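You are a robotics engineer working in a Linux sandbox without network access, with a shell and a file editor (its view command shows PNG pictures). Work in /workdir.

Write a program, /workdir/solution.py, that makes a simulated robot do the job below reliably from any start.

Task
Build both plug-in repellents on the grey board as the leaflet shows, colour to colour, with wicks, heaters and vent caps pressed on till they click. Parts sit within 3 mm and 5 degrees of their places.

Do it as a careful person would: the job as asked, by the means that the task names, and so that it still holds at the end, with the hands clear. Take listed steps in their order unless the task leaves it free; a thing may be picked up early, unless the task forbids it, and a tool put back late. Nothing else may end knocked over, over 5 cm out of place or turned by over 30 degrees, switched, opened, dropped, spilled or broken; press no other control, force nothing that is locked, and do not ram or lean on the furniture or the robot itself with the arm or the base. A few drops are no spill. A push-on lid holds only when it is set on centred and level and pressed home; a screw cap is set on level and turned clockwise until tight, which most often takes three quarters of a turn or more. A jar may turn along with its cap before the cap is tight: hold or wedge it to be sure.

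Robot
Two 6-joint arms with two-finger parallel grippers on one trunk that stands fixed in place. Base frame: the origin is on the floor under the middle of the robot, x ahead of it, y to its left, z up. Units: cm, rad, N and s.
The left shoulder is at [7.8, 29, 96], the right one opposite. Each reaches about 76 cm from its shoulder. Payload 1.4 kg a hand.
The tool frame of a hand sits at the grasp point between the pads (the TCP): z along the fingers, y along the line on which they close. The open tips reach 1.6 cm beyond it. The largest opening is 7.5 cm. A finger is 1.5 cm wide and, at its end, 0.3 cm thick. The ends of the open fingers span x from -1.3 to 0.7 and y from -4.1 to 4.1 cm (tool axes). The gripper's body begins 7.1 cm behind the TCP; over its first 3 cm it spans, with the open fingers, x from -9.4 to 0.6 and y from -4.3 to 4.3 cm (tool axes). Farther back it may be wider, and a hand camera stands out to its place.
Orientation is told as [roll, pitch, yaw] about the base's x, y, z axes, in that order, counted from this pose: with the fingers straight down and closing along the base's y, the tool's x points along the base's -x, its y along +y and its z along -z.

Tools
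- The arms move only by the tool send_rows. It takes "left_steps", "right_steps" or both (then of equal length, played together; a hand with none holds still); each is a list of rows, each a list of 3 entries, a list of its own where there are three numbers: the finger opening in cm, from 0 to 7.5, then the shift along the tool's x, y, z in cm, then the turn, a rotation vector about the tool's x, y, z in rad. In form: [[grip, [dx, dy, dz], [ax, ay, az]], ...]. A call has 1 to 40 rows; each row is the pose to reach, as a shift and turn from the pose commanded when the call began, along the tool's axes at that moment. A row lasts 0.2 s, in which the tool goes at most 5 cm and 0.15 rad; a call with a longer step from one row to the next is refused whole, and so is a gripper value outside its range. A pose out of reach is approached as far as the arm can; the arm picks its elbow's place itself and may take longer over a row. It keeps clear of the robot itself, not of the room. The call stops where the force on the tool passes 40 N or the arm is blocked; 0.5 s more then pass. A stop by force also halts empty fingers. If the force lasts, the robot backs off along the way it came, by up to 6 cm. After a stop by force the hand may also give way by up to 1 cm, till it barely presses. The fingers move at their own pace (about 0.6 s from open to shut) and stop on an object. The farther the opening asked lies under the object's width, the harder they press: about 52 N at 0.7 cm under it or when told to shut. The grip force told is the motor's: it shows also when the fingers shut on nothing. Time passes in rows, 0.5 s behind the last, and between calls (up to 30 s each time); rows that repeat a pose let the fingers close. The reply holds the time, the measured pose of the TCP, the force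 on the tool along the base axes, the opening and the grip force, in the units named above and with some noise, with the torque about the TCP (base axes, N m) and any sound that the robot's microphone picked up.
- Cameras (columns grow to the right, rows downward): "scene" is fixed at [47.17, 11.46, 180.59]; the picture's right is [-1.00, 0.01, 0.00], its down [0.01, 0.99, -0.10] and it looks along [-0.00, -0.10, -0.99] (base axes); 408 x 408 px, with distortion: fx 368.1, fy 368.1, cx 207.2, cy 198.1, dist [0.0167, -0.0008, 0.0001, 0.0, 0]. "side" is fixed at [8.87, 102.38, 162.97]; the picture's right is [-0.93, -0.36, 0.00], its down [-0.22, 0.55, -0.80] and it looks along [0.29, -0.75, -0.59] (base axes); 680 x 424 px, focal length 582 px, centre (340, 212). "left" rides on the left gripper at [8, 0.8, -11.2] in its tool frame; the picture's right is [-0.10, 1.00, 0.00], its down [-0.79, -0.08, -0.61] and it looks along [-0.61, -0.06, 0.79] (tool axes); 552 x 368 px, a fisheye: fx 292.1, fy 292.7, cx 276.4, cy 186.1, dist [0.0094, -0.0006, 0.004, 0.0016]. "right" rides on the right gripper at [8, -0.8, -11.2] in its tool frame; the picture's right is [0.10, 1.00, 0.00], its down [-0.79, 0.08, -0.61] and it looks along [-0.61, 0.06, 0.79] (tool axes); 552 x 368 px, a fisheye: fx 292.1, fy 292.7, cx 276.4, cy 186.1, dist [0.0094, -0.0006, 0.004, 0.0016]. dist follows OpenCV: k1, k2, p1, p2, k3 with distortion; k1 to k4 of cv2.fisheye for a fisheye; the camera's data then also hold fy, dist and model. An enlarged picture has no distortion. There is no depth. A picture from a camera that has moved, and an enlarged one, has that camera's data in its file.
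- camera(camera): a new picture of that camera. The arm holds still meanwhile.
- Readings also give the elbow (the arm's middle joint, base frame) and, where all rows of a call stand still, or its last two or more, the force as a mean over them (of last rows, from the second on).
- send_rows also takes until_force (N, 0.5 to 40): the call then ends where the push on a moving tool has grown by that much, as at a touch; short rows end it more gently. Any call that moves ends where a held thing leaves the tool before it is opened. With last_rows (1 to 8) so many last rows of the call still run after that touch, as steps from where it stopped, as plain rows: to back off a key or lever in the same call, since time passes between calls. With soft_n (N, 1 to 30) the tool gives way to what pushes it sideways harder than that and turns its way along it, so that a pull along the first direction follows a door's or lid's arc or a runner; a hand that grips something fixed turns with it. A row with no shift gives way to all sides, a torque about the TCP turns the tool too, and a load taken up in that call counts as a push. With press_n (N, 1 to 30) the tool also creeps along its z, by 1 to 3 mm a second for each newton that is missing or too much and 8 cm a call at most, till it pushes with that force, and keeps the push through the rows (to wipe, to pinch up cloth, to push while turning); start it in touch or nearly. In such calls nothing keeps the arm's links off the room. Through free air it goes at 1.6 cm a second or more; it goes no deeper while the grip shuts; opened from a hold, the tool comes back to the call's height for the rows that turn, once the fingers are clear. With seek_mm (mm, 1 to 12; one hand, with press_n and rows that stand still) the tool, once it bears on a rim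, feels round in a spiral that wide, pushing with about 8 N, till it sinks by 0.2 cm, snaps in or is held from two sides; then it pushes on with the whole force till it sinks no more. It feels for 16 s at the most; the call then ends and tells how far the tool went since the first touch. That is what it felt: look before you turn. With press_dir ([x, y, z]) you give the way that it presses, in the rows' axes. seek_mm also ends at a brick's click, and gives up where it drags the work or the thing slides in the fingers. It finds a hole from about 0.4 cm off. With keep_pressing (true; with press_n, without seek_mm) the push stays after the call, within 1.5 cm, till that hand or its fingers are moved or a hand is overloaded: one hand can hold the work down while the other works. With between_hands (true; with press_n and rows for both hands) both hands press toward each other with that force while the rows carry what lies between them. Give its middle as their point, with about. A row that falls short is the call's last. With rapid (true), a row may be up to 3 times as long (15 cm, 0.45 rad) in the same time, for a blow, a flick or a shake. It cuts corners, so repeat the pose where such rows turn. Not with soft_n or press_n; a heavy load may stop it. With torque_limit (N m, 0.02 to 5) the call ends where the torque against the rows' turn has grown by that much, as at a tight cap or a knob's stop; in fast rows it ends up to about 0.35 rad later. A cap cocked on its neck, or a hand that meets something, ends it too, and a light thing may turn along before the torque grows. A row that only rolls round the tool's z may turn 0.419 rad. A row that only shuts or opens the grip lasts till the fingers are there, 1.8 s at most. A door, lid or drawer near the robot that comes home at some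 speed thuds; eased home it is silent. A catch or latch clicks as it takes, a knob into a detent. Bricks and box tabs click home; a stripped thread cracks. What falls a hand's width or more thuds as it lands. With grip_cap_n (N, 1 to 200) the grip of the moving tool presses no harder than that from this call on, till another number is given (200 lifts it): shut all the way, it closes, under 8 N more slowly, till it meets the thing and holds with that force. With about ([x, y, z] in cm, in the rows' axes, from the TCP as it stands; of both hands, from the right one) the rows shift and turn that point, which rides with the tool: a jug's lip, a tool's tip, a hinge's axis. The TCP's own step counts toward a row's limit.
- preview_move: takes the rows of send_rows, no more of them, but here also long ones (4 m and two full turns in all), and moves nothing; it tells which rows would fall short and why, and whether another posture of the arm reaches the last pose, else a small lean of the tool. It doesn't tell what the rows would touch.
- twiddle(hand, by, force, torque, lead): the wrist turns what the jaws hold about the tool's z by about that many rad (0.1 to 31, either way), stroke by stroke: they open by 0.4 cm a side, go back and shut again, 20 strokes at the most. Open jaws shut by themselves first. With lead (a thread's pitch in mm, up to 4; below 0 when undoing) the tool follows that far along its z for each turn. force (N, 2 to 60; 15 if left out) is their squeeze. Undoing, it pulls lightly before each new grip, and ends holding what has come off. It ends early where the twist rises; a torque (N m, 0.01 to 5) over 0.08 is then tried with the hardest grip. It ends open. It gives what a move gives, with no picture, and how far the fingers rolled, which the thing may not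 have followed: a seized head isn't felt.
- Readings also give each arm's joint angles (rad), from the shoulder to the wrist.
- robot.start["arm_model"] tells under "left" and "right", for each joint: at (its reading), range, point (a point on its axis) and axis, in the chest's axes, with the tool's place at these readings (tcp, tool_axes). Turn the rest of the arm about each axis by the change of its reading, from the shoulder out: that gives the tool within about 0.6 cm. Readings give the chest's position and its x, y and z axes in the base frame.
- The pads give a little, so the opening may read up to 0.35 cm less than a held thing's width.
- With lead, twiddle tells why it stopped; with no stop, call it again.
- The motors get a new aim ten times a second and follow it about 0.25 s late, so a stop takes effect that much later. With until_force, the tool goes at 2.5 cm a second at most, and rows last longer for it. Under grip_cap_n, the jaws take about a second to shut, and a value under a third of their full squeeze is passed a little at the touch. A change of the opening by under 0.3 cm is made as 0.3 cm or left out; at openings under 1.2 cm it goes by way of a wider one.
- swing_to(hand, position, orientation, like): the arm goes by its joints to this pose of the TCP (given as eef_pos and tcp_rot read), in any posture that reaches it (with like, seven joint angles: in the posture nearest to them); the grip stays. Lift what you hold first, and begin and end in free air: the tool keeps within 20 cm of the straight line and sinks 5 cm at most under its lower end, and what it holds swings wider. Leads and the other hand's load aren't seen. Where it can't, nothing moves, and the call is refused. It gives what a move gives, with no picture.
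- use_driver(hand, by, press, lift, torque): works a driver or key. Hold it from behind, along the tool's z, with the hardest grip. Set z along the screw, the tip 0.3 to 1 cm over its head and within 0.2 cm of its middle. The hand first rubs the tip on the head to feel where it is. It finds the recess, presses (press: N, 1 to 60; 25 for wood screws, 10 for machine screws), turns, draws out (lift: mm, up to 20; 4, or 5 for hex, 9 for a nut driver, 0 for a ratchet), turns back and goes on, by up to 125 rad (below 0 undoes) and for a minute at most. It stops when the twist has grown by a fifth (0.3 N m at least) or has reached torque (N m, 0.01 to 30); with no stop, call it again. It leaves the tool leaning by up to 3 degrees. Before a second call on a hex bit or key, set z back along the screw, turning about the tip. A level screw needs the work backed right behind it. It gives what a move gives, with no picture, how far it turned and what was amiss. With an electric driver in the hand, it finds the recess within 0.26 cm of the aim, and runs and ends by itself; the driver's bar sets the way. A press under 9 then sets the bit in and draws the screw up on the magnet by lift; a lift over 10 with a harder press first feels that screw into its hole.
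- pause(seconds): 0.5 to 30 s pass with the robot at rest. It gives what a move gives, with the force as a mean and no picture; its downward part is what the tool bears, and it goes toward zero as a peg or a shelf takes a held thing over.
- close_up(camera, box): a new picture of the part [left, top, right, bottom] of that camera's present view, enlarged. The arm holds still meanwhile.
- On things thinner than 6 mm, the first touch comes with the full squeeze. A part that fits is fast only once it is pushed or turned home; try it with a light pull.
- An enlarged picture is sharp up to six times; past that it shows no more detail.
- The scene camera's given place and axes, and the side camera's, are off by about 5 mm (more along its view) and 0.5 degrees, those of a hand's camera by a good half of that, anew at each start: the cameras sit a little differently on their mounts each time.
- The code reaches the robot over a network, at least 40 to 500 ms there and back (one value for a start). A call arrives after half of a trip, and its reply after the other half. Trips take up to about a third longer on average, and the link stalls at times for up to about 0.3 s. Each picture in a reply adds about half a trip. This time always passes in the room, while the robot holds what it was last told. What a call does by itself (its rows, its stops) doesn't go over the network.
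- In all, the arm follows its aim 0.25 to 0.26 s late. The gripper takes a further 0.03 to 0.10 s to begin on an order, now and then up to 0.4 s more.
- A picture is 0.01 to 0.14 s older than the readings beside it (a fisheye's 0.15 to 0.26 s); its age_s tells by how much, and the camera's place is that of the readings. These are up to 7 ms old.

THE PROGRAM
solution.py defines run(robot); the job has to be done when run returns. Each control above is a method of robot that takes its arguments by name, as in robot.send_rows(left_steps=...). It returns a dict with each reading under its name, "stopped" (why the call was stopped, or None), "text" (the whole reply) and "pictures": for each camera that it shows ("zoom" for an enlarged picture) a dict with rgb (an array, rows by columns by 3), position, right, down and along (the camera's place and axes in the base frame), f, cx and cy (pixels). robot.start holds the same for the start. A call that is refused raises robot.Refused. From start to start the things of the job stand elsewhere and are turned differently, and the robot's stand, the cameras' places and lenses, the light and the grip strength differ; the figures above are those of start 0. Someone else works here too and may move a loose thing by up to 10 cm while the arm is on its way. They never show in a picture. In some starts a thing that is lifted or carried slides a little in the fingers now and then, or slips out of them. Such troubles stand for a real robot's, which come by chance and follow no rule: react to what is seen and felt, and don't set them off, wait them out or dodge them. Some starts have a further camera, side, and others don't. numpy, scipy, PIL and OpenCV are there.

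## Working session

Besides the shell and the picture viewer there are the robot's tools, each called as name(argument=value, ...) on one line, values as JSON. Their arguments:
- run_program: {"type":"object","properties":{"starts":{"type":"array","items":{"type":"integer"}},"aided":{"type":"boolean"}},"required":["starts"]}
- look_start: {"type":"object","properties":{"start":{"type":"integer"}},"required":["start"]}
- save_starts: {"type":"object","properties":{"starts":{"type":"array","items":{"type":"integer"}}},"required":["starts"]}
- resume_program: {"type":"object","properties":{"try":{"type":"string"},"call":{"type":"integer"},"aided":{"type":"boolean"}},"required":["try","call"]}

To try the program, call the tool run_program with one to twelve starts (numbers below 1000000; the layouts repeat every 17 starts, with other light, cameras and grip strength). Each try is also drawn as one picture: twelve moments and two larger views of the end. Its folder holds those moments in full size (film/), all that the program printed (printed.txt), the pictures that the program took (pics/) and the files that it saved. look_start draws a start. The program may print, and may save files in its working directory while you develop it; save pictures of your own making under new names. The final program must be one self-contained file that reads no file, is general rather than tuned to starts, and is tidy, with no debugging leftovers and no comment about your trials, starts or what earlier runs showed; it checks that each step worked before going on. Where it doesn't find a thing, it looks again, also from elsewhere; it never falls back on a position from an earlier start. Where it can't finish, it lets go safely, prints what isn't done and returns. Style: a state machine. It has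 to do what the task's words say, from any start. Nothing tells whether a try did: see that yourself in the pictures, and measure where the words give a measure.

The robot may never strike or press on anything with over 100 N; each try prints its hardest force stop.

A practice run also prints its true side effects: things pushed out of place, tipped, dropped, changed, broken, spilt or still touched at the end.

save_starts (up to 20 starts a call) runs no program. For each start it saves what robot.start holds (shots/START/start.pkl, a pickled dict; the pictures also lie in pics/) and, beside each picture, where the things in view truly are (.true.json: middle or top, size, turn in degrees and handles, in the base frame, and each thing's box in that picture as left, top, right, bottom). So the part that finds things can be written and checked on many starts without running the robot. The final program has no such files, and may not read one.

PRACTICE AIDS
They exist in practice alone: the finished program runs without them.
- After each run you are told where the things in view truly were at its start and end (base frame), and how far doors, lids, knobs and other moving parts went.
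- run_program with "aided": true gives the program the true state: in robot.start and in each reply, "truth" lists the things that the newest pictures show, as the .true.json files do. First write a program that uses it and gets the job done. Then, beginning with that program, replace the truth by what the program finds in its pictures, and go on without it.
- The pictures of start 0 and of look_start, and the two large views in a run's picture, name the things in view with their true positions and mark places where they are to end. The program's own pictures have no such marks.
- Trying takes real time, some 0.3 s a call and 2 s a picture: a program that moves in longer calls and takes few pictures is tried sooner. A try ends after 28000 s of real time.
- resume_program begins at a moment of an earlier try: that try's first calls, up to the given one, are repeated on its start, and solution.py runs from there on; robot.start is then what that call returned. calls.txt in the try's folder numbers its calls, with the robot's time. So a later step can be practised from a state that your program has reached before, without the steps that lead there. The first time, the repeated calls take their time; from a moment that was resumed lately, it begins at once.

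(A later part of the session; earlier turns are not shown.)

View /tmp/m.png

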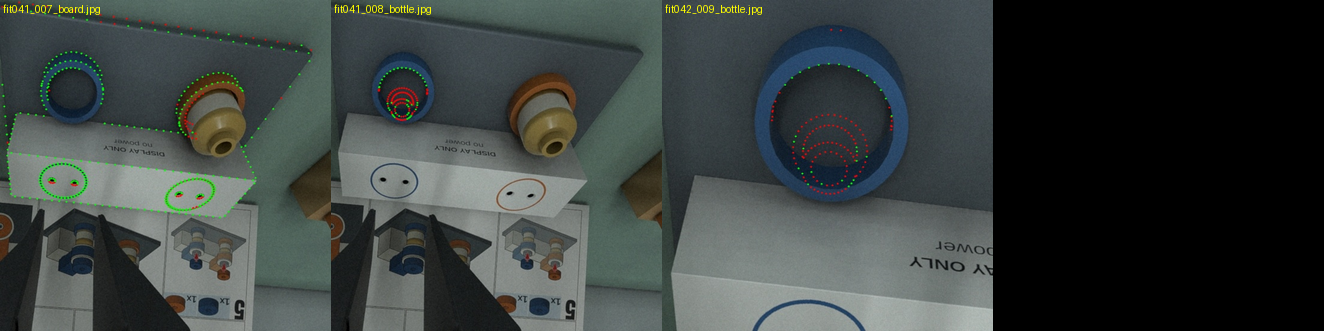

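```bash
cd /workdir && grep -B22 "missed the wick" runs/026_start142/notes.txt | grep -v "state" | sed -E 's/ +/ /g' | cut -c1-150; echo; grep -m1 -B9 "wick is not where" runs/026_start138/notes.txt | grep -v "state" | sed -E 's/ +/ /g' | cut -c1-150;  grep -m1 -A22 "wick is not where" runs/026_start138/notes.txt | grep -E "wick" | sed -E 's/ +/ /g' | cut -c1-150; grep -h "sight wick True" runs/026*/notes.txt | sed -E 's/ +/ /g' | cut -c1-120
```

```text
[82 158s 530] measure False 0.76
[82 158s 530] held [0.19 0. 0.17] [-0.08 -1.09 0.22]
[82 158s 530] align [ 0.11 -0.5 6.85] 0.6
[84 162s 544] sight board False 0.8 [ 0.02 -0.02 0.05] [-0.08 0.04 -0.06] [ 0. -0. 1.]
[84 162s 544] arm left [-1.3 -0.89 0.22] [-1.89 0.44 3.74] q [-0.14 0.4 2.26 -0.4 0.14 0.16] [-0.18 -1.03 -3.49]
[84 162s 544] measure False 0.85
[84 162s 544] held [ 0. -0. 0.] [ 0.03 0. -0.07]
[84 162s 544] align [-0.08 0.19 1.79] 0.2
[85 164s 554] lowered True [ 0.19 -0.03 0.08] [-1.4 0.5 3.7]
[88 167s 562] sight board False 0.76 [-0.05 -0.13 0.11] [ 0.04 0.03 -0.08] [-0. -0. 1.]
[88 167s 562] arm left [-1.27 -0.76 0.11] [-1.94 0.44 3.81] q [-0.14 0.33 2.24 -0.32 0.14 0.16] [-0.17 -1.04 -3.5 ]
[88 167s 562] measure False 0.86
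[88 167s 562] seated [ 0. -0.05 0.07] [-0.59 -0.37 -0. ] 0.08
[89 167s 569] choose ('wick', 'orange') [39.98 7.12 75.15] [1.8, 7.0, 2.9, 7.2] ('left', 2.3, True)
[91 175s 585] sight wick False 0.91 [-0.24 0.09 -0.05] [-0.01 0.44 0.61] [1. 0. 0.01]
[91 175s 585] arm left [-0.91 -0.93 0.22] [-1.69 -1.28 4.04] q [-0.71 0.38 2.19 -0.01 -0.44 -0.53] [-0.21 -1.11 -3.53]
[93 177s 592] down None [-0.03 0. 0.01] [-1.1 0.3 0.9]
[94 180s 597] gripped 0.0 10.1 [-0.07 0.04 0.02]
[95 181s 600] TROUBLE the fingers missed the wick

[58 106s 319] choose ('wick', 'blue') [ 26.89 -25.38 75.04] [1.3, 2.2, 1.4, 2.5] ('left', 2.3, True)
[60 117s 342] sight wick True 0.8 [-1.02 -4.04 0.91] [-9.45 2.11 -0.39] [ 1. -0. 0.03]
[60 117s 342] arm left [ 1.55 4.26 -1.26] [-1.36 1.24 -0.57] q [-1.13 0.97 1.12 0.5 0.35 0.53] [ 1.61 1.44 -0.1 ]
[60 117s 345] choose ('wick', 'orange') [30.45 -7.95 75.15] [2.4, 2.2, 2.7, 2.5] ('left', 2.3, True)
[62 123s 361] sight wick False 0.86 [ 0.68 3.86 -0.8 ] [-1.58 1.06 -0.06] [ 1. -0. -0.03]
[62 123s 361] TROUBLE the wick is not where it was
[62 123s 361] TROUBLE the wick is not where it was
[66 132s 383] confirm wick 0.96 0.88 [ 25.27 -31.54 75.15] [ 1. -0. 0.]
[66 132s 384] confirm wick 0.8 0.7 [ 25.8 -29.44 75.15] [ 1. 0. -0.]
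[66 132s 384] check wick 0.8 [-1.76 -6.13 -0. ]
[67 132s 385] confirm wick 0.98 0.9 [30.43 -7.95 75.15] [ 1. -0. 0.]
[67 132s 386] confirm wick 0.8 0.58 [31.58 -6.1 75.15] [ 1. 0. -0.]
[67 132s 386] check wick 0.87 [-0.01 -0. -0. ]
[67 132s 388] choose ('wick', 'orange') [30.43 -7.95 75.15] [4.9, 3.4, 5.0, 3.6] ('left', 2.3, True)
[69 142s 413] sight wick True 0.83 [ 0.87 3.74 -0.84] [-1.61 1.06 -0.08] [ 1. -0. -0.03]
[71 145s 420] sight wick False 0.8 [-0.07 0.12 0.13] [-0.59 0.36 0.14] [ 1. -0. -0.01]
[60 117s 342] sight wick True 0.8 [-1.02 -4.04 0.91] [-9.45 2.11 -0.39] [ 1. -0. 0.03]
[69 142s 413] sight wick True 0.83 [ 0.87 3.74 -0.84] [-1.61 1.06 -0.08] [ 1. -0. -0.03]
[111 219s 651] sight wick True 0.89 [ 0.01 0.03 -0.99] [10.25 -1.88 -1.62] [ 1. -0. 0.01]
[157 300s 931] sight wick True 0.46 [-0.54 -0.23 1.2 ] [17.31 0.25 -0.5 ] [-0.98 0.17 -0. ]
[165 321s 989] sight wick True 0.39 [ 0.11 1.15 -0.49] [10.96 0.03 1.07] [ 0.97 -0.17 -0.19]
[184 368s 1132] sight wick True 0.45 [ 1.43 -1.77 1.99] [-30.67 28.63 170.62] [-0.98 -0.18 -0.03]
[192 394s 1203] sight wick True 0.44 [-1.19 -2.92 -1.55] [ 88.36 8.25 -153.34] [-0.86 -0.5 0.04]
[212 443s 1356] sight wick True 0.45 [-0.17 0.3 0.92] [15.16 0.06 -1.17] [-0.98 0.17 0.04]
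[111 226s 677] sight wick True 0.84 [ 0.16 0.31 -0.04] [-5.57 -3.06 1.37] [ 0.75 0.63 -0.2 ]
[125 258s 776] sight wick True 0.94 [-0.05 0.24 -0.12] [-7.97 1.88 -2.29] [-1. 0.01 0.06]
[102 206s 666] sight wick True 0.83 [ 0.2 -0.1 0.16] [-5.79 -7. 0.46] [ 1. -0. 0.03]
[144 300s 969] sight wick True 0.73 [ 0.17 -1.24 -0.05] [-0.63 1.04 -4.57] [ 0.98 -0.02 0.18]
[159 338s 1070] sight wick True 0.9 [-0.38 1.69 0.02] [-0.58 0.25 0.09] [-0.98 -0. 0.2 ]
```

```bash
cd /workdir && sed -n '/^\[95 /,/^\[103 /p' runs/026_start142/notes.txt | grep -E "wick" | sed -E 's/ +/ /g' | cut -c1-130; sed -n '/^\[50 /,/^\[59 /p' runs/026_start138/notes.txt | sed -E 's/ +/ /g' | cut -c1-130; grep -E '^\[5[1-7] ' runs/026_start138/log.txt | cut -c1-230; for f in runs/02[1-6]*/notes.txt; do awk -v f=$f '/\] set down/{s=1} s&&/\] sight (wick|bottle)/{print f, $0; s=0} /TROUBLE|state survey/{s=0}' $f; done | sed -E 's/ +/ /g; s/runs.//; s/.notes.txt//' | cut -c1-120
```

```text
[95 181s 600] TROUBLE the fingers missed the wick
[99 188s 619] confirm wick 0.61 0.24 [46.36 2.24 75.15] [1. 0. 0.]
[99 188s 619] confirm wick 0.58 0.13 [44.12 3.02 75.15] [ 1. 0. -0.]
[99 188s 619] check wick 0.56 gone
[99 188s 619] check wick 0.83 [0. 0. 0.]
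[100 188s 626] confirm wick 0.94 0.71 [45.78 1.5 75.01] [-0.96 -0.23 0.19]
[100 188s 627] confirm wick 0.79 0.48 [44.33 2.68 75.01] [-0.96 -0.23 0.19]
[100 188s 627] confirm wick 0.94 0.71 [45.78 1.5 75.01] [-0.96 -0.23 0.19]
[100 188s 627] confirm wick 0.95 0.68 [45.76 1.51 75.05] [-0.98 0. 0.2 ]
[100 188s 634] choose ('wick', 'blue') [45.78 1.5 75.01] [6.9, 1.2, 7.2, 1.5] ('left', 2.3, True)
[102 206s 666] sight wick True 0.83 [ 0.2 -0.1 0.16] [-5.79 -7. 0.46] [ 1. -0. 0.03]
[102 206s 673] choose ('wick', 'orange') [45.78 1.5 75.15] [6.9, 1.6, 7.2, 2.8] ('left', 2.3, True)
[104 216s 694] sight wick False 0.89 [-0.15 -0.17 0.03] [-1.06 -1.29 0.09] [ 1. -0. -0.03]
[128 251s 820] choose ('wick', 'blue') [ 64.05 -27.92 75.15] [7.3] ('right', 2.3, False)
[131 267s 856] sight wick False 0.91 [-0.49 -0.43 -0.47] [-0.08 0.65 -0.07] [-1. -0. -0.01]
[141 286s 931] choose ('wick', 'blue') [37.02 2.15 75.04] [1.8] ('left', 2.3, True)
[144 300s 969] sight wick True 0.73 [ 0.17 -1.24 -0.05] [-0.63 1.04 -4.57] [ 0.98 -0.02 0.18]
[146 307s 985] sight wick False 0.77 [-0.02 -0.18 0.07] [ 0.46 -0.12 -0.01] [ 0.98 -0.02 0.21]
[151 316s 1014] DROPPED wick 6 10 [43.63 11.04 81.79]
[152 318s 1018] TROUBLE the wick slipped in the fingers
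[157 326s 1047] confirm wick 0.94 0.9 [41.78 13.48 75.04] [-0.98 0.06 0.19]
[157 326s 1047] confirm wick 0.85 0.49 [41.17 11.5 75.04] [-0.98 0.05 0.19]
[157 326s 1048] confirm wick 0.94 0.9 [41.78 13.48 75.04] [-0.98 0.06 0.19]
[157 326s 1048] confirm wick 0.94 0.9 [41.77 13.48 75.05] [-0.98 0. 0.2 ]
[157 326s 1049] choose ('wick', 'blue') [41.78 13.48 75.04] [2.2] ('left', 2.3, True)
[159 338s 1070] sight wick True 0.9 [-0.38 1.69 0.02] [-0.58 0.25 0.09] [-0.98 -0. 0.2 ]
[161 341s 1077] sight wick False 0.93 [-0.05 -0.02 0.01] [-0.11 0.06 0.07] [-0.98 -0. 0.2 ]
[50 93s 274] state set_down
[51 93s 276] measure True 0.64
[51 93s 276] held [ 0.12 0.01 -0.28] [0.03 0.12 0.15]
[53 98s 293] set down [-0.01 -0.04 1.11] [-0.44 -0.13 0.52]
[55 100s 300] state survey
[57 106s 313] check board 0.63 [0. 0. 0.]
[57 106s 313] check block 0.73 [0. 0. 0.]
[57 106s 313] check block 0.68 [0. 0. 0.]
[57 106s 314] check heater 0.77 [0. 0. 0.]
[57 106s 314] check heater 0.78 [0. 0. 0.]
[57 106s 314] check cap 0.78 [0. 0. 0.]
[57 106s 314] check cap 0.68 [0. 0. 0.]
[58 106s 316] confirm wick 0.94 0.67 [ 26.89 -25.38 75.04] [-0.98 0. 0.2 ]
[58 106s 316] confirm wick 0.76 0.47 [ 27.23 -23.32 75.04] [-0.98 -0. -0.2 ]
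[58 106s 316] check wick 0.95 [-0.2 0.18 0. ]
[58 106s 316] check wick 0.87 [0. 0. 0.]
[58 106s 316] state choose
[58 106s 319] choose ('wick', 'blue') [ 26.89 -25.38 75.04] [1.3, 2.2, 1.4, 2.5] ('left', 2.3, True)
[58 106s 319] state fetch
[60 117s 342] sight wick True 0.8 [-1.02 -4.04 0.91] [-9.45 2.11 -0.39] [ 1. -0. 0.03]
[60 117s 342] arm left [ 1.55 4.26 -1.26] [-1.36 1.24 -0.57] q [-1.13 0.97 1.12 0.5 0.35 0.53] [ 1.61 1.44 -0.1 ]
[60 117s 342] state choose
[60 117s 345] choose ('wick', 'orange') [30.45 -7.95 75.15] [2.4, 2.2, 2.7, 2.5] ('left', 2.3, True)
[60 117s 345] state fetch
[62 123s 361] sight wick False 0.86 [ 0.68 3.86 -0.8 ] [-1.58 1.06 -0.06] [ 1. -0. -0.03]
[62 123s 361] TROUBLE the wick is not where it was
[62 123s 361] state recover
[63 125s 365] state survey
[65 132s 381] check board 0.63 [0. 0. 0.]
[65 132s 381] check block 0.72 [0. 0. 0.]
[65 132s 381] check block 0.68 [0. 0. 0.]
[65 132s 381] check heater 0.78 [0. 0. 0.]
[65 132s 381] check heater 0.78 [0. 0. 0.]
[65 132s 381] check cap 0.79 [0. 0. 0.]
[65 132s 381] check cap 0.68 [0. 0. 0.]
[66 132s 383] confirm wick 0.96 0.88 [ 25.27 -31.54 75.15] [ 1. -0. 0.]
[66 132s 384] confirm wick 0.8 0.7 [ 25.8 -29.44 75.15] [ 1. 0. -0.]
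[66 132s 384] check wick 0.8 [-1.76 -6.13 -0. ]
[67 132s 385] confirm wick 0.98 0.9 [30.43 -7.95 75.15] [ 1. -0. 0.]
[67 132s 386] confirm wick 0.8 0.58 [31.58 -6.1 75.15] [ 1. 0. -0.]
[67 132s 386] check wick 0.87 [-0.01 -0. -0. ]
[67 132s 386] state choose
[67 132s 388] choose ('wick', 'orange') [30.43 -7.95 75.15] [4.9, 3.4, 5.0, 3.6] ('left', 2.3, True)
[67 132s 388] state fetch
[69 142s 413] sight wick True 0.83 [ 0.87 3.74 -0.84] [-1.61 1.06 -0.08] [ 1. -0. -0.03]
[69 142s 413] arm left [ 0.47 0.16 -0.26] [-0.25 0.53 -0.2 ] q [-0.89 0.7 1.54 0.62 0.62 1.13] [1.3 1.4 0.56]
[71 145s 420] sight wick False 0.8 [-0.07 0.12 0.13] [-0.59 0.36 0.14] [ 1. -0. -0.01]
[71 145s 420] arm left [ 0.5 -0.06 -0.32] [ 0.15 0.18 -0.1 ] q [-0.81 0.69 1.68 0.56 0.67 1.24] [1.34 1.24 0.52]
[73 148s 426] down None [-0.01 0.1 -0.05] [-0.1 -0.7 1.8]
[74 150s 431] gripped 2.2 29.9 [-0.01 -0.05 0.05]
[75 151s 437] state carry
[76 156s 454] state insert
[77 156s 456] sight board False 0.96 [ 0.23 -0.04 -0.34] [ 0.58 -0.58 -0.12] [-0.01 0.01 1. ]
[77 156s 456] arm left [ 0.62 0.08 -0.41] [0.2 1.29 0.34] q [-0.91 0.61 1.8 0.75 -0.84 1.52] [1.19 0.95 0.22]
[78 156s 459] measure False 0.77
[78 156s 459] held [-0.13 0. 0.18] [-0.09 0.24 -0.22]
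[78 156s 459] support 0.74 [0.14 0.05 0. ]
[78 156s 459] align [-0.02 -0.39 6.49] 0.39
[80 158s 467] sight board False 0.94 [-0.07 0.1 -0.06] [-0.07 -0.09 0.06] [0. 0. 1.]
[80 158s 467] arm left [ 0.72 -0.03 -0.34] [0.28 1.38 0.31] q [-0.91 0.66 1.77 0.74 -0.87 1.52] [1.23 0.94 0.27]
[81 158s 470] measure False 0.79
[81 158s 470] held [-0. 0. 0.] [-0.02 -0.1 -0.04]
[81 158s 470] support 0.64 [ 0.1 -0.11 -0. ]
[81 158s 470] align [-0.04 -0.03 5.38] 0.05
[82 162s 483] lowered False [ 0.14 -0.02 0.97] [-0.7 0.3 0.5]
[84 164s 489] state verify
[85 164s 491] sight board False 0.9 [0.04 0. 0.19] [0.05 0.04 0.08] [-0. -0. 1.]
[85 164s 491] arm left [ 0.68 -0.02 -0.53] [0.23 1.35 0.23] q [-0.91 0.68 1.78 0.71 -0.87 1.52] [1.2 0.99 0.27]
[85 164s 491] measure False 0.72
[85 164s 491] seated [-0.18 0.04 0.55] [-2.78 3.9 -0. ] 0.41
[85 164s 491] state press
[87 170s 505] sight board False 0.83 [-0. 0.02 -0.24] [-0.09 0.06 0.29] [ 0. -0. 1.]
[87 170s 505] arm left [ 0.41 -0.19 -0.03] [-0.4 1.15 -0.36] q [-0.51 0.61 1.4 0.95 -0.05 -0.15] [1.18 1.01 0.19]
[87 170s 505] measure False 0.88
[87 170s 505] seated [-0.27 0.06 0.68] [-3.27 4.91 0. ] 0.46
[91 178s 532] touch [-0.08 0.12 -0. ] [ 0.03 -0.25 2.97]
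[92 180s 539] HEARD snap
[92 180s 539] push 19 [-0.03 -0.27 21.53] [42.98 10.04 82.58] True
[93 182s 545] eased [-0.08 0.12 -0.07] [-1.2 0.5 6.1]
[94 183s 549] state verify
[95 183s 551] sight board False 0.82 [ 0. -0.02 0.17] [ 0.03 -0.06 -0.07] [-0. 0. 1.]
[95 183s 551] arm left [ 0.41 -0.18 -0.2 ] [-0.46 1.21 -0.27] q [-0.49 0.63 1.45 0.9 -0.04 -0.15] [1.19 1.02 0.19]
[95 183s 551] measure False 0.88
[95 183s 551] seated [-0.1 -0.07 -0. ] [-0.5 -0.21 0. ] 0.12
[95 183s 551] state glance
[96 183s 554] state choose
[96 183s 555] choose ('wick', 'blue') [ 25.27 -31.54 75.15] [2.4] ('left', 2.3, True)
[96 183s 555] state fetch
[98 188s 565] sight wick False 0.81 [-0.14 -0.09 0.56] [-0.64 0.17 0.02] [ 1. -0. -0.01]
[98 188s 565] arm left [ 0.68 0.19 -0.94] [ 1.25 0.55 -0.73] q [-1.17 1.09 0.99 0.31 0.45 0.45] [1.01 0.63 0.21]
[100 191s 570] down None [ 0.04 -0.01 -0.04] [-1.6 2.3 0.7]
[101 193s 574] gripped 2.2 30.0 [-0.14 0.06 0.08]
[102 194s 581] state carry
[103 197s 592] HEARD thud
[103 197s 592] DROPPED wick 6 10 [ 36.26 -16.73 85.09]
[104 199s 596] TROUBLE the wick slipped in the fingers
[104 199s 596] state recover
[106 201s 601] state survey
[108 208s 617] check board 0.62 [0. 0. 0.]
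[108 208s 617] check block 0.73 [0. 0. 0.]
[108 208s 617] check block 0.68 [0. 0. 0.]
[108 208s 618] check heater 0.78 [0. 0. 0.]
[108 208s 618] check heater 0.77 [0. 0. 0.]
[108 208s 618] check cap 0.78 [0. 0. 0.]
[108 208s 618] check cap 0.69 [0. 0. 0.]
[109 208s 629] confirm wick 0.95 0.62 [35.22 -6.97 75.04] [-0.98 0.04 0.19]
[109 208s 629] confirm wick 0.83 0.51 [34.88 -8.83 75.04] [-0.98 0.04 0.19]
[109 208s 629] confirm wick 0.95 0.62 [35.22 -6.97 75.04] [-0.98 0.04 0.19]
[109 208s 629] confirm wick 0.94 0.62 [35.21 -7.02 75.05] [-0.98 0. 0.2 ]
[109 208s 629] state choose
[109 208s 630] choose ('wick', 'blue') [35.22 -6.97 75.04] [1.4] ('right', 2.3, True)
[109 208s 630] state fetch
[111 219s 651] sight wick True 0.89 [ 0.01 0.03 -0.99] [10.25 -1.88 -1.62] [ 1. -0. 0.01]
[111 219s 651] arm right [ 0.35 -0.04 0.43] [ 1.72 -3.77 0.95] q [ 0.54 0.35 2.09 0.4 -0.4 -0.78] [-2.87 0.3 -1.18]
[111 219s 651] state choose
[111 219s 652] choose ('wick', 'blue') [35.22 -6.97 75.15] [2.9] ('right', 2.3, True)
[111 219s 652] state fetch
[113 223s 661] sight wick False 0.88 [ 0. -0.07 -0.01] [ 0.25 -0.05 -0.14] [ 1. 0. -0.]
[113 223s 661] arm right [0.35 0.03 0.49] [ 1.39 -3.8 0.91] q [ 0.52 0.36 2.15 0.29 -0.44 -0.78] [-2.85 0.33 -1.19]
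[115 226s 667] down None [-0.04 -0.01 0.06] [ 0. -0.1 0.7]
[116 227s 672] gripped 2.2 30.5 [0.03 0.03 0.01]
[117 229s 678] state carry
[118 234s 700] state insert
[119 234s 702] sight board False 0.91 [ 0. -0.03 0.16] [ 0.17 -0.21 0.04] [-0. 0. 1.]
[119 234s 702] arm right [-0.36 0.24 0.19] [ 1.61 -1.55 0.68] q [ 1.03 0.88 1.45 0.87 0.96 -1.55] [-2.88 0.4 -1.05]
[120 234s 705] measure False 0.74
[120 234s 705] held [-0.16 0. 0.2 ] [0.08 3.6 0.24]
[120 234s 706] support 0.25 [0.02 0.01 0. ]
[120 234s 706] align [0.13 0.38 6.04] 0.4
[122 236s 716] sight board False 0.87 [ 0.1 -0.15 0. ] [ 0.12 0.05 -0.22] [-0. -0. 1.]
[122 236s 716] arm right [-0.43 0.42 0.18] [ 1.51 -1.61 0.94] q [ 1.03 0.88 1.44 0.88 0.92 -1.56] [-2.9 0.43 -1.12]
[123 236s 719] measure False 0.73
[123 236s 719] held [ 0.01 0. -0.01] [-0.02 0.02 -0.07]
[123 236s 719] support 0.21 [0.01 0.01 0. ]
[123 236s 719] align [-0.06 -0. 5.42] 0.18
[124 240s 732] lowered False [-0.03 0.05 1.03] [-0.7 -0.7 0.7]
[126 242s 740] state verify
[127 242s 742] sight board False 0.94 [0.01 0.07 0.09] [ 0.08 -0.12 -0.01] [-0. 0. 1.]
[127 242s 742] arm right [-0.41 0.37 0.13] [ 1.42 -1.52 0.95] q [ 1.03 0.87 1.48 0.82 0.91 -1.58] [-2.88 0.39 -1.16]
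[127 242s 743] measure False 0.43
[128 242s 747] measure True 0.5
[128 242s 747] seated [ 0.06 0.05 -0.38] [0.68 0.89 0. ] 0.08
[128 242s 747] state press
[130 248s 767] sight board False 0.86 [-0.07 0.05 -0.27] [ 0.18 0.21 -0.02] [-0. -0. 1.]
[130 248s 767] arm right [0.28 0.31 0.3 ] [ 1.14 -3.04 1.33] q [ 0.68 0.85 1.06 1.08 -0.05 -0.17] [-2.9 0.43 -1.2 ]
[130 248s 767] measure False 0.66
[131 248s 771] measure True 0.64
[131 248s 771] seated [-0. 0.07 -0.73] [-0.18 0.17 0. ] 0.07
[134 254s 786] touch [ 0.1 -0.03 -0.55] [0.75 1.01 4.95]
[135 256s 792] push 19 [0.6 1.79 6.78] [43.86 0.58 81.78] False
[136 258s 800] eased [ 1.49 2.32 -2.4 ] [ 0.54 3.22 17.61]
[137 259s 804] state verify
[138 259s 806] sight board False 0.85 [ 0.15 -0.05 0.23] [ 0.04 -0.17 0.21] [-0. 0. 1.]
[138 259s 806] arm right [0.13 0.36 0.18] [ 1.05 -2.99 1.05] q [ 0.67 0.87 1.15 0.88 -0.11 -0.17] [-2.89 0.42 -1.18]
[138 259s 806] measure False 0.3
[139 259s 809] measure True 0.31
[139 259s 809] seated [-0. 0.07 -0.73] [-0.18 0.17 0. ] 0.07
[139 259s 809] TROUBLE the wick does not sit on its place
[139 259s 809] state recover
[140 262s 813] state survey
[142 268s 826] check board 0.61 [0. 0. 0.]
[142 268s 826] check block 0.73 [0. 0. 0.]
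[142 268s 826] check block 0.68 [0. 0. 0.]
[142 268s 827] check heater 0.78 [0. 0. 0.]
[142 268s 827] check heater 0.77 [0. 0. 0.]
[142 268s 827] check cap 0.78 [0. 0. 0.]
[142 268s 827] check cap 0.68 [0. 0. 0.]
[143 268s 838] confirm wick 0.64 0.14 [72.6 21.01 75.04] [-0.98 0.02 0.2 ]
[143 268s 838] confirm wick 0.59 0.16 [72.71 23.01 75.15] [-1. -0. 0.]
[143 268s 838] confirm wick 0.66 0.1 [72.83 20.99 75.04] [-0.98 -0.05 0.19]
[143 268s 838] confirm wick 0.69 0.17 [73.08 21.17 75.05] [-0.98 0. 0.2 ]
[144 268s 841] confirm wick 0.62 0.16 [71.97 22.7 75.05] [-0.98 -0.1 0.17]
[144 268s 841] confirm wick 0.65 0.12 [73.11 20.88 75.03] [-0.96 0.22 0.2 ]
[144 268s 842] confirm wick 0.66 0.1 [72.88 21.1 75.04] [-0.98 -0.05 0.19]
[144 268s 842] confirm wick 0.69 0.11 [72.98 21.21 75.05] [-0.98 0. 0.2 ]
[145 268s 845] confirm wick 0.57 0.12 [ 53.7 -15.37 75.15] [-1. 0. -0.]
[145 268s 845] confirm wick 0.53 0.08 [ 53.76 -18.25 75.15] [-1. -0. -0.]
[145 268s 845] confirm wick 0.57 0.09 [ 54.26 -15.44 75.15] [-1. -0. 0.]
[145 268s 845] confirm wick 0.56 0.11 [ 54.27 -15.31 75.04] [-0.98 0. 0.2 ]
[146 268s 856] confirm wick 0.69 0.16 [73.1 21.2 75.05] [-0.98 0. 0.2 ]
[146 268s 856] confirm wick 0.58 0.23 [72.99 23.43 75.04] [-0.98 -0. -0.2 ]
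[146 268s 856] confirm wick 0.66 0.05 [73.06 20.85 75.04] [-0.98 -0.05 0.19]
[146 268s 856] confirm wick 0.69 0.1 [73.13 21.16 75.05] [-0.98 0. 0.2 ]
[147 268s 859] confirm wick 0.56 0.08 [ 54.4 -18.07 75.04] [-0.98 0. 0.2 ]
[147 268s 859] confirm wick 0.51 0.07 [ 52.32 -14.14 75.04] [-0.98 -0. -0.2 ]
[147 268s 859] confirm wick 0.57 0.11 [ 54.27 -16.01 75.15] [-1. -0. 0.]
[147 268s 859] confirm wick 0.56 0.08 [ 54.4 -18.07 75.04] [-0.98 0. 0.2 ]
[150 268s 884] confirm wick 0.71 0.17 [53.98 3.79 76.87] [-0.92 -0.06 -0.4 ]
[150 268s 885] confirm wick 0.56 0.31 [56.24 1.21 77.65] [-1. 0. -0.]
[150 268s 885] confirm wick 0.7 0.18 [54. 2.01 76.8 ] [-0.92 -0.01 -0.39]
[150 268s 885] confirm wick 0.69 0.11 [54.08 3.89 77.01] [-0.83 0. 0.56]
[151 268s 889] confirm wick 0.71 0.15 [53.95 3.13 76.81] [-0.9 0.15 -0.4 ]
[151 268s 889] confirm wick 0.55 0.44 [56.25 2.15 77.65] [-1. -0. 0.]
[151 268s 889] confirm wick 0.71 0.16 [53.95 3.13 76.81] [-0.9 0.15 -0.4 ]
[151 268s 890] confirm wick 0.71 0.15 [54.04 3.21 76.41] [-0.74 -0.3 0.61]
[152 268s 894] confirm wick 0.71 0.2 [54. 2.16 76.8 ] [-0.92 0.07 -0.39]
[152 268s 894] confirm wick 0.55 0.37 [56.24 1.51 77.65] [-1. -0. -0.]
[152 268s 894] confirm wick 0.71 0.19 [54.01 2.21 76.8 ] [-0.92 -0.01 -0.39]
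[152 268s 894] confirm wick 0.7 0.11 [54.1 4.12 76.95] [-0.83 0. 0.56]
[155 268s 907] confirm wick 0.8 0.17 [ 54.83 -15.02 76.6 ] [-0.77 -0.11 0.63]
[155 268s 908] confirm wick 0.72 0.11 [ 55.96 -13.51 78.01] [-0.91 0.26 -0.33]
[155 268s 908] confirm wick 0.83 0.15 [ 54.42 -17.72 77.09] [-0.84 0.16 0.51]
[155 268s 908] confirm wick 0.82 0.29 [ 56.28 -17.46 78.72] [-0.96 -0. 0.3 ]
[155 268s 908] state choose
[155 268s 909] choose ('wick', 'blue') [ 56.28 -17.46 78.72] [3.1] ('right', 0.7, True)
[155 268s 909] state fetch
[157 300s 931] sight wick True 0.46 [-0.54 -0.23 1.2 ] [17.31 0.25 -0.5 ] [-0.98 0.17 -0. ]
[157 300s 931] arm right [ 0.43 -0.16 -1.1 ] [-1.1 -3.66 1.01] q [-0.07 0.99 1.04 1.09 -0.57 1.42] [-2.89 0.58 -1.12]
[157 300s 931] state choose
[157 300s 931] choose ('wick', 'blue') [ 56.28 -17.46 78.82] [3.6] ('right', 0.7, True)
[157 300s 931] state fetch
[159 306s 947] sight wick False 0.35 [-0.21 -0.58 0.15] [-0.68 0. -0.11] [-0.98 0.17 0.01]
[159 306s 947] TROUBLE the wick is not where it was
[159 306s 947] state recover
[160 307s 950] state survey
[162 313s 965] check board 0.61 [0. 0. 0.]
[162 313s 965] check block 0.73 [0. 0. 0.]
[162 313s 965] check block 0.68 [0. 0. 0.]
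[162 313s 965] check heater 0.77 [0. 0. 0.]
[162 313s 965] check heater 0.78 [0. 0. 0.]
[162 313s 965] check cap 0.79 [0. 0. 0.]
[162 313s 965] check cap 0.68 [0. 0. 0.]
[163 313s 967] confirm wick 0.79 0.29 [ 56.29 -17.22 78.82] [-0.98 0.17 0. ]
[163 313s 967] confirm wick 0.75 0.3 [ 56.24 -14.03 78.82] [-0.98 -0.17 0. ]
[163 313s 967] check wick 0.72 [-0.01 0.24 -0. ]
[163 313s 967] state choose
[163 313s 968] choose ('wick', 'blue') [ 56.29 -17.22 78.82] [4.0] ('right', 0.7, True)
[163 313s 968] state fetch
[165 321s 989] sight wick True 0.39 [ 0.11 1.15 -0.49] [10.96 0.03 1.07] [ 0.97 -0.17 -0.19]
[165 321s 989] TROUBLE the wick is not where it was
[165 321s 989] state recover
[166 326s 1000] state survey
[168 332s 1014] check board 0.61 [0. 0. 0.]
[168 332s 1014] check block 0.73 [0. 0. 0.]
[168 332s 1014] check block 0.68 [0. 0. 0.]
[168 332s 1014] check heater 0.78 [0. 0. 0.]
[168 332s 1014] check heater 0.78 [0. 0. 0.]
[168 332s 1014] check cap 0.78 [0. 0. 0.]
[168 332s 1014] check cap 0.68 [0. 0. 0.]
[169 332s 1026] confirm wick 0.66 0.11 [72.92 21.07 75.04] [-0.98 -0.05 0.19]
[169 332s 1026] confirm wick 0.61 0.11 [72.4 22.87 75.04] [-0.98 -0.08 0.18]
[169 332s 1026] confirm wick 0.66 0.11 [72.82 20.94 75.04] [-0.98 -0.05 0.19]
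[169 332s 1027] confirm wick 0.68 0.11 [72.66 20.92 75.05] [-0.98 -0. 0.2 ]
[170 332s 1030] confirm wick 0.57 0.13 [ 53.68 -15.39 75.15] [-1. 0. 0.]
[170 332s 1030] confirm wick 0.54 0.09 [ 53.76 -18.25 75.15] [-1. -0. 0.]
[170 332s 1030] confirm wick 0.57 0.08 [ 54.18 -15.41 75.15] [-1. 0. -0.]
[170 332s 1030] confirm wick 0.56 0.11 [ 54.39 -15.76 75.04] [-0.98 -0. 0.2 ]
[171 332s 1043] confirm wick 0.69 0.15 [73.09 21.21 75.05] [-0.98 0. 0.2 ]
[171 332s 1044] confirm wick 0.58 0.21 [73.05 23.45 75.04] [-0.98 -0. -0.2 ]
[171 332s 1044] confirm wick 0.66 0.08 [72.85 20.98 75.04] [-0.98 -0.05 0.19]
[171 332s 1044] confirm wick 0.69 0.13 [73.15 21.2 75.05] [-0.98 0. 0.2 ]
[172 332s 1047] confirm wick 0.57 0.12 [ 54.07 -15.66 75.04] [-0.98 0. 0.2 ]
[172 332s 1047] confirm wick 0.45 0.14 [ 55.41 -14.16 75.04] [-0.98 -0. -0.2 ]
[172 332s 1047] confirm wick 0.58 0.1 [ 54.28 -15.93 75.15] [-1. -0. -0.]
[172 332s 1047] confirm wick 0.57 0.11 [ 54.08 -15.68 75.04] [-0.98 0. 0.2 ]
[173 332s 1050] confirm wick 0.56 0.09 [ 54.46 -18.1 75.04] [-0.98 0. 0.2 ]
[173 332s 1050] confirm wick 0.51 0.09 [ 52.44 -13.88 75.04] [-0.98 -0. -0.2 ]
[173 332s 1050] confirm wick 0.57 0.07 [ 54.26 -15.88 75.15] [-1. -0. -0.]
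[173 332s 1050] confirm wick 0.56 0.09 [ 54.46 -18.1 75.04] [-0.98 0. 0.2 ]
[176 332s 1078] confirm wick 0.71 0.15 [53.98 3.78 76.87] [-0.92 -0.06 -0.4 ]
[176 332s 1078] confirm wick 0.56 0.31 [56.24 1.2 77.65] [-1. 0. -0.]
[176 332s 1079] confirm wick 0.71 0.18 [54. 2.02 76.8 ] [-0.92 -0.01 -0.39]
[176 332s 1079] confirm wick 0.69 0.11 [54.06 3.88 77.01] [-0.83 0. 0.56]
[177 332s 1083] confirm wick 0.71 0.16 [54. 2.63 76.87] [-0.92 0.06 -0.4 ]
[177 332s 1083] confirm wick 0.56 0.43 [56.25 2.09 77.65] [-1. -0. 0.]
[177 332s 1084] confirm wick 0.71 0.15 [53.99 2.6 76.87] [-0.92 0.06 -0.4 ]
[177 332s 1084] confirm wick 0.71 0.14 [54.03 3.19 76.41] [-0.74 -0.3 0.61]
[178 332s 1088] confirm wick 0.71 0.18 [53.97 2.82 76.9 ] [-0.88 0.23 -0.42]
[178 332s 1088] confirm wick 0.55 0.36 [56.24 1.51 77.65] [-1. -0. -0.]
[178 332s 1088] confirm wick 0.71 0.2 [54.01 2.2 76.8 ] [-0.92 -0.01 -0.39]
[178 332s 1089] confirm wick 0.7 0.13 [54.07 3.39 76.5 ] [-0.77 -0.21 0.6 ]
[179 332s 1093] confirm wick 0.69 0.19 [53.81 -4.2 76.59] [-0.84 0.32 -0.43]
[179 332s 1093] confirm wick 0.55 0.34 [56.22 -4.4 77.65] [-1. -0. -0.]
[179 332s 1093] confirm wick 0.69 0.2 [53.82 -4.55 76.67] [-0.92 0.01 -0.39]
[179 332s 1093] confirm wick 0.68 0.19 [54.11 -4.43 76.79] [-0.83 -0. 0.56]
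[182 332s 1108] confirm wick 0.8 0.16 [ 54.87 -15.05 76.6 ] [-0.77 -0.11 0.63]
[182 332s 1108] confirm wick 0.71 0.15 [ 55.94 -13.16 78.19] [-0.83 0.23 -0.5 ]
[182 332s 1108] confirm wick 0.83 0.13 [ 54.47 -17.76 77.09] [-0.84 0.16 0.51]
[182 332s 1108] confirm wick 0.82 0.28 [ 56.29 -17.47 78.72] [-0.96 -0. 0.3 ]
[182 332s 1108] state choose
[182 332s 1109] choose ('wick', 'blue') [ 56.29 -17.47 78.72] [3.9] ('right', 0.7, True)
[182 332s 1109] state fetch
[184 368s 1132] sight wick True 0.45 [ 1.43 -1.77 1.99] [-30.67 28.63 170.62] [-0.98 -0.18 -0.03]
[184 368s 1132] arm right [ 0.51 -0.33 -0.5 ] [ 0.93 -3.59 1. ] q [-0.04 0.9 1.11 1.07 -0.44 1.47] [-2.9 0.28 -1.16]
[184 368s 1132] state choose
[184 368s 1135] choose ('wick', 'blue') [ 57.72 -19.23 81.3 ] [7.8] ('right', 1.3, False)
[184 368s 1135] state fetch
[186 379s 1161] sight wick False 0.33 [-0.89 0.06 -0.37] [ 0.95 0.02 -0.02] [0.77 0.64 0.02]
[186 379s 1161] TROUBLE the wick is not where it was
[186 379s 1161] state recover
[187 381s 1165] state survey
[189 387s 1179] check board 0.61 [0. 0. 0.]
[189 387s 1179] check block 0.73 [0. 0. 0.]
[189 387s 1179] check block 0.68 [0. 0. 0.]
[189 387s 1179] check heater 0.77 [0. 0. 0.]
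[189 387s 1180] check heater 0.78 [0. 0. 0.]
[189 387s 1180] check cap 0.78 [0. 0. 0.]
[189 387s 1180] check cap 0.68 [0. 0. 0.]
[190 387s 1182] confirm wick 0.71 0.27 [ 56.26 -19.18 81.3 ] [ 0.77 0.64 -0. ]
[190 387s 1182] confirm wick 0.82 0.27 [ 56.35 -16.98 81.3 ] [ 0.77 -0.64 0. ]
[190 387s 1182] check wick 0.69 [-1.39 9.35 -0. ]
[190 387s 1182] state choose
[190 387s 1182] choose ('wick', 'blue') [ 56.35 -16.98 81.3 ] [4.0] ('right', 2.3, True)
[190 387s 1182] state fetch
[192 394s 1203] sight wick True 0.44 [-1.19 -2.92 -1.55] [ 88.36 8.25 -153.34] [-0.86 -0.5 0.04]
[192 394s 1203] TROUBLE the wick is not where it was
[192 394s 1203] state recover
[193 400s 1218] state survey
[195 406s 1235] check board 0.61 [0. 0. 0.]
[195 406s 1235] check block 0.73 [0. 0. 0.]
[195 406s 1235] check block 0.68 [0. 0. 0.]
[195 406s 1235] check heater 0.77 [0. 0. 0.]
[195 406s 1235] check heater 0.78 [0. 0. 0.]
[195 406s 1235] check cap 0.78 [0. 0. 0.]
[195 406s 1235] check cap 0.68 [0. 0. 0.]
[196 406s 1250] confirm wick 0.66 0.14 [72.71 20.89 75.04] [-0.98 -0.06 0.19]
[196 406s 1250] confirm wick 0.6 0.1 [72.66 23.1 75.04] [-0.98 -0.06 0.19]
[196 406s 1251] confirm wick 0.66 0.09 [72.84 20.96 75.04] [-0.98 -0.05 0.19]
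[196 406s 1251] confirm wick 0.69 0.18 [73.08 21.18 75.05] [-0.98 0. 0.2 ]
[197 406s 1255] confirm wick 0.57 0.13 [ 53.69 -15.38 75.15] [-1. 0. -0.]
[197 406s 1255] confirm wick 0.54 0.08 [ 53.82 -18.22 75.15] [-1. 0. -0.]
[197 406s 1255] confirm wick 0.57 0.07 [ 54.19 -15.42 75.15] [-1. 0. 0.]
[197 406s 1255] confirm wick 0.56 0.12 [ 54.4 -15.82 75.04] [-0.98 -0. 0.2 ]
[198 406s 1269] confirm wick 0.69 0.13 [73.16 21.19 75.05] [-0.98 0. 0.2 ]
[198 406s 1269] confirm wick 0.58 0.14 [72.89 23.33 75.04] [-0.98 -0. -0.2 ]
[198 406s 1269] confirm wick 0.66 0.09 [72.87 20.99 75.04] [-0.98 -0.05 0.19]
[198 406s 1269] confirm wick 0.69 0.13 [73.18 21.22 75.05] [-0.98 0. 0.2 ]
[199 406s 1273] confirm wick 0.57 0.08 [ 54.11 -18.26 75.04] [-0.98 -0. 0.2 ]
[199 406s 1273] confirm wick 0.52 0.04 [ 52.73 -14.49 75.04] [-0.98 -0. -0.2 ]
[199 406s 1273] confirm wick 0.58 0.08 [ 54.25 -15.79 75.15] [-1. 0. -0.]
[199 406s 1273] confirm wick 0.57 0.13 [ 54.4 -15.7 75.04] [-0.98 0. 0.2 ]
[202 406s 1301] confirm wick 0.71 0.16 [53.98 3.81 76.87] [-0.92 -0.06 -0.4 ]
[202 406s 1301] confirm wick 0.56 0.3 [56.24 1.21 77.65] [-1. 0. -0.]
[202 406s 1302] confirm wick 0.71 0.2 [53.99 2.01 76.8 ] [-0.92 0.07 -0.39]
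[202 406s 1302] confirm wick 0.69 0.11 [54.07 3.92 77.01] [-0.83 -0. 0.56]
[203 406s 1306] confirm wick 0.71 0.16 [53.95 3.34 76.92] [-0.84 0.32 -0.43]
[203 406s 1306] confirm wick 0.55 0.32 [56.28 1.99 77.65] [-1. 0. 0.]
[203 406s 1306] confirm wick 0.71 0.16 [53.95 3.34 76.92] [-0.84 0.32 -0.43]
[203 406s 1306] confirm wick 0.71 0.14 [54.05 3.21 76.41] [-0.74 -0.3 0.61]
[204 406s 1310] confirm wick 0.71 0.17 [53.94 3.33 76.85] [-0.84 0.32 -0.43]
[204 406s 1310] confirm wick 0.55 0.35 [56.24 1.49 77.65] [-1. -0. -0.]
[204 406s 1310] confirm wick 0.71 0.21 [54.01 2.22 76.8 ] [-0.92 -0.01 -0.39]
[204 406s 1310] confirm wick 0.7 0.11 [54.08 4.08 76.95] [-0.83 0. 0.56]
[205 406s 1314] confirm wick 0.69 0.19 [53.8 -4.19 76.59] [-0.84 0.32 -0.43]
[205 406s 1314] confirm wick 0.55 0.34 [56.22 -4.41 77.65] [-1. -0. -0.]
[205 406s 1314] confirm wick 0.69 0.21 [53.82 -4.56 76.67] [-0.92 0.01 -0.39]
[205 406s 1314] confirm wick 0.68 0.2 [54.12 -4.43 76.79] [-0.83 -0. 0.56]
[208 406s 1326] confirm wick 0.8 0.15 [ 54.92 -14.72 76.68] [-0.77 -0.11 0.63]
[208 406s 1327] confirm wick 0.71 0.15 [ 55.94 -13.19 78.19] [-0.83 0.23 -0.5 ]
[208 406s 1327] confirm wick 0.83 0.17 [ 54.41 -17.73 77.09] [-0.84 0.16 0.51]
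[208 406s 1327] confirm wick 0.83 0.15 [ 54.67 -17.95 76.67] [-0.72 0.12 0.68]
[209 406s 1331] confirm wick 0.81 0.14 [ 54.91 -14.8 76.69] [-0.77 -0.11 0.63]
[209 406s 1331] confirm wick 0.72 0.17 [ 55.93 -13.74 77.87] [-0.88 -0.14 -0.45]
[209 406s 1332] confirm wick 0.82 0.14 [ 54.5 -17.76 77.09] [-0.84 0.16 0.51]
[209 406s 1332] confirm wick 0.82 0.16 [ 54.85 -17.89 76.84] [-0.72 0.12 0.68]
[210 406s 1336] confirm wick 0.8 0.17 [ 54.7 -15.21 76.76] [-0.84 -0.06 0.53]
[210 406s 1336] confirm wick 0.75 0.15 [ 55.95 -13.59 78.02] [-0.88 0.16 -0.45]
[210 406s 1336] confirm wick 0.82 0.14 [ 54.54 -17.8 77.09] [-0.84 0.16 0.51]
[210 406s 1336] confirm wick 0.82 0.3 [ 56.29 -17.46 78.72] [-0.96 -0. 0.3 ]
[210 406s 1336] state choose
[210 406s 1337] choose ('wick', 'blue') [ 56.29 -17.46 78.72] [3.9] ('right', 0.7, True)
[210 406s 1337] state fetch
[212 443s 1356] sight wick True 0.45 [-0.17 0.3 0.92] [15.16 0.06 -1.17] [-0.98 0.17 0.04]
[212 443s 1356] TROUBLE the wick is not where it was
[212 443s 1356] state recover
[213 448s 1367] state survey
[215 454s 1379] check board 0.61 [0. 0. 0.]
[215 454s 1379] check block 0.73 [0. 0. 0.]
[215 454s 1380] check block 0.68 [0. 0. 0.]
[215 454s 1380] check heater 0.78 [0. 0. 0.]
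[215 454s 1380] check heater 0.78 [0. 0. 0.]
[215 454s 1380] check cap 0.78 [0. 0. 0.]
[215 454s 1380] check cap 0.68 [0. 0. 0.]
[216 454s 1391] confirm wick 0.66 0.07 [73.15 20.97 75.04] [-0.98 -0.05 0.19]
[216 454s 1391] confirm wick 0.6 0.11 [72.7 22.98 75.04] [-0.98 -0.06 0.19]
[216 454s 1391] confirm wick 0.66 0.09 [73.07 21.03 75.04] [-0.98 -0.05 0.19]
[216 454s 1391] confirm wick 0.69 0.13 [73.11 21.24 75.05] [-0.98 0. 0.2 ]
[217 454s 1394] confirm wick 0.57 0.13 [ 53.7 -15.38 75.15] [-1. 0. -0.]
[217 454s 1394] confirm wick 0.54 0.07 [ 53.73 -18.22 75.15] [-1. -0. 0.]
[217 454s 1395] confirm wick 0.57 0.07 [ 54.19 -15.42 75.15] [-1. 0. -0.]
[217 454s 1395] confirm wick 0.57 0.14 [ 54.39 -15.79 75.04] [-0.98 -0. 0.2 ]
[218 454s 1405] confirm wick 0.69 0.19 [73.06 21.22 75.05] [-0.98 0. 0.2 ]
[218 454s 1405] confirm wick 0.58 0.16 [72.92 23.43 75.04] [-0.98 -0. -0.2 ]
[218 454s 1405] confirm wick 0.66 0.08 [72.83 20.97 75.04] [-0.98 -0.05 0.19]
[218 454s 1405] confirm wick 0.69 0.11 [73.16 21.19 75.05] [-0.98 0. 0.2 ]
[219 454s 1408] confirm wick 0.56 0.1 [ 54.13 -18.24 75.04] [-0.98 -0. 0.2 ]
[219 454s 1408] confirm wick 0.53 0.13 [ 53.51 -15.14 75.04] [-0.98 0. -0.2 ]
[219 454s 1408] confirm wick 0.58 0.1 [ 54.23 -15.94 75.15] [-1. -0. 0.]
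[219 454s 1408] confirm wick 0.56 0.1 [ 54.45 -18.05 75.04] [-0.98 0. 0.2 ]
[222 454s 1433] confirm wick 0.71 0.17 [53.98 3.81 76.87] [-0.92 -0.06 -0.4 ]
[222 454s 1434] confirm wick 0.56 0.32 [56.24 1.19 77.65] [-1. 0. -0.]
[222 454s 1434] confirm wick 0.71 0.16 [53.95 3.18 76.85] [-0.84 0.32 -0.43]
[222 454s 1434] confirm wick 0.7 0.11 [54.06 3.88 77.01] [-0.83 0. 0.56]
[223 454s 1438] confirm wick 0.71 0.17 [53.98 2.6 76.87] [-0.92 0.06 -0.4 ]
[223 454s 1438] confirm wick 0.55 0.36 [56.26 1.75 77.65] [-1. 0. 0.]
[223 454s 1438] confirm wick 0.71 0.17 [53.98 2.6 76.87] [-0.92 0.06 -0.4 ]
[223 454s 1438] confirm wick 0.71 0.14 [54.05 3.22 76.41] [-0.74 -0.3 0.61]
[224 454s 1442] confirm wick 0.71 0.18 [53.95 3.35 76.85] [-0.84 0.32 -0.43]
[224 454s 1442] confirm wick 0.55 0.35 [56.24 1.5 77.65] [-1. -0. -0.]
[224 454s 1442] confirm wick 0.71 0.18 [54.01 2.24 76.8 ] [-0.92 -0.01 -0.39]
[224 454s 1442] confirm wick 0.7 0.11 [54.1 4.12 76.95] [-0.83 0. 0.56]
[225 454s 1446] confirm wick 0.69 0.19 [53.82 -4.14 76.59] [-0.84 0.32 -0.43]
[225 454s 1446] confirm wick 0.56 0.37 [56.26 -9.77 77.65] [-1. 0. 0.]
[225 454s 1446] confirm wick 0.69 0.18 [53.83 -4.55 76.67] [-0.92 0.01 -0.39]
[225 454s 1446] confirm wick 0.68 0.19 [54.11 -4.43 76.79] [-0.83 -0. 0.56]
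[228 454s 1459] confirm wick 0.8 0.18 [ 54.85 -15.04 76.6 ] [-0.77 -0.11 0.63]
[228 454s 1459] confirm wick 0.72 0.13 [ 55.95 -13.48 78.01] [-0.91 0.26 -0.33]
[228 454s 1459] confirm wick 0.83 0.14 [ 54.44 -17.73 77.09] [-0.84 0.16 0.51]
[228 454s 1460] confirm wick 0.82 0.3 [ 56.29 -17.47 78.72] [-0.96 -0. 0.3 ]
[228 454s 1460] state choose
[228 454s 1460] state finish
[52 95.3] r n5 g0.0 [ 0.16 -0.3   4.49] [ 0.   -0.   -0.01] {} -> [ 26.78 -24.27  77.28] q[ 0.34  0.23  0.    2.5   0.4   1.44 -1.04] F[0.4 0.1 0.8] gap 2.23 26.5 {}
[53 97.9] r n10 g0.0 [ 0.1   0.05 -0.02] [-0.    0.    0.01] {'press_n': 3, 'press_dir': [0.12, -0.05, 0.99]} -> [ 26.7  -24.4   76.85] q[ 0.34  0.25  0.    2.5   0.39  1.44 -1.04] F[-0.44 -0.13  0.52] gap 2.23 25.9 {}
[54 98.9] r n1 g4.1 [-0. -0.  0.] [ 0. -0. -0.] {} -> [ 26.61 -24.38  76.78] q[ 0.34  0.25  0.    2.5   0.39  1.44 -1.04] F[-0.71 -0.23  0.56] gap 4.12 0.1 {}
[55 100.3] r n4 g4.1 [-0.63  0.32 -5.45] [-0. -0.  0.] {} -> [ 26.78 -24.31  82.22] q[ 0.34  0.07  0.    2.42  0.65  1.44 -1.04] F[-0.7 -0.8 -1.5] gap 4.12 0.1 {}
[56 105.8] r n25 g4.1 [ 27.69  16.9  -30.38] [ 0.92 -0.14  2.82] {} -> [  5.87 -51.9  110.16] q[-1.58 -0.37  0.    1.66  1.36  1.57  0.  ] F[-0.1 -0.6  0.3] gap 4.12 0.1 {}
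021_start26 [72 112s 697] sight wick [0.93, 0.76] [-0.27 -0.12 -0.75] [-4.51 -2.59 4.71]
021_start26 [116 186s 1165] sight wick [0.82, 0.73] [-2.13 0.52 -0.86] [ 2.1 -0.33 6.14]
025_start115 [67 154s 588] sight bottle [0.76, 0.47] [-0.6 -0.06 0.3 ] [ 0.49 0.33 -0.2 ]
025_start115 [122 271s 1028] sight wick [0.9, 0.73] [-0.52 0.66 -0.91] [ 0.19 -0.21 0.32]
025_start129 [102 219s 850] sight wick [0.12, 0.11] [-0.15 -2.78 0.26] [-0.74 -0.12 -0.06]
025_start69 [94 154s 580] sight wick [0.74, 0.54] [ 0.24 -0.42 -0.57] [5.48 0.96 0.32]
025_start69 [113 188s 708] sight wick [0.91, 0.69] [ 0.23 -0.23 0.27] [0.17 0.03 0.25]
025_start70 [69 124s 513] sight wick [0.89, 0.74] [-0.16 0.09 -0.68] [ 0.14 0.08 -0.47]
025_start75 [90 162s 611] sight wick [0.86, 0.68] [-0.08 0.19 -0.42] [-0.66 -0.11 -0.34]
025_start80 [87 149s 540] sight wick [0.74, 0.55] [-0.26 0.39 -0.71] [-5.55 -0.97 -0.71]
025_start93 [92 183s 722] sight wick [0.73, 0.53] [ 0.36 1.95 -0.1 ] [-4.36 -2.56 0.91]
026_start140 [125 258s 776] sight wick True 0.94 [-0.05 0.24 -0.12] [-7.97 1.88 -2.29] [-1. 0.01 0.06]
026_start142 [76 146s 486] sight bottle False 0.77 [-0.09 -0.19 0.27] [-0.28 -0.17 -0.03] [-1. -0. -0.01]
026_start142 [144 300s 969] sight wick True 0.73 [ 0.17 -1.24 -0.05] [-0.63 1.04 -4.57] [ 0.98 -0.02 0.18]
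```

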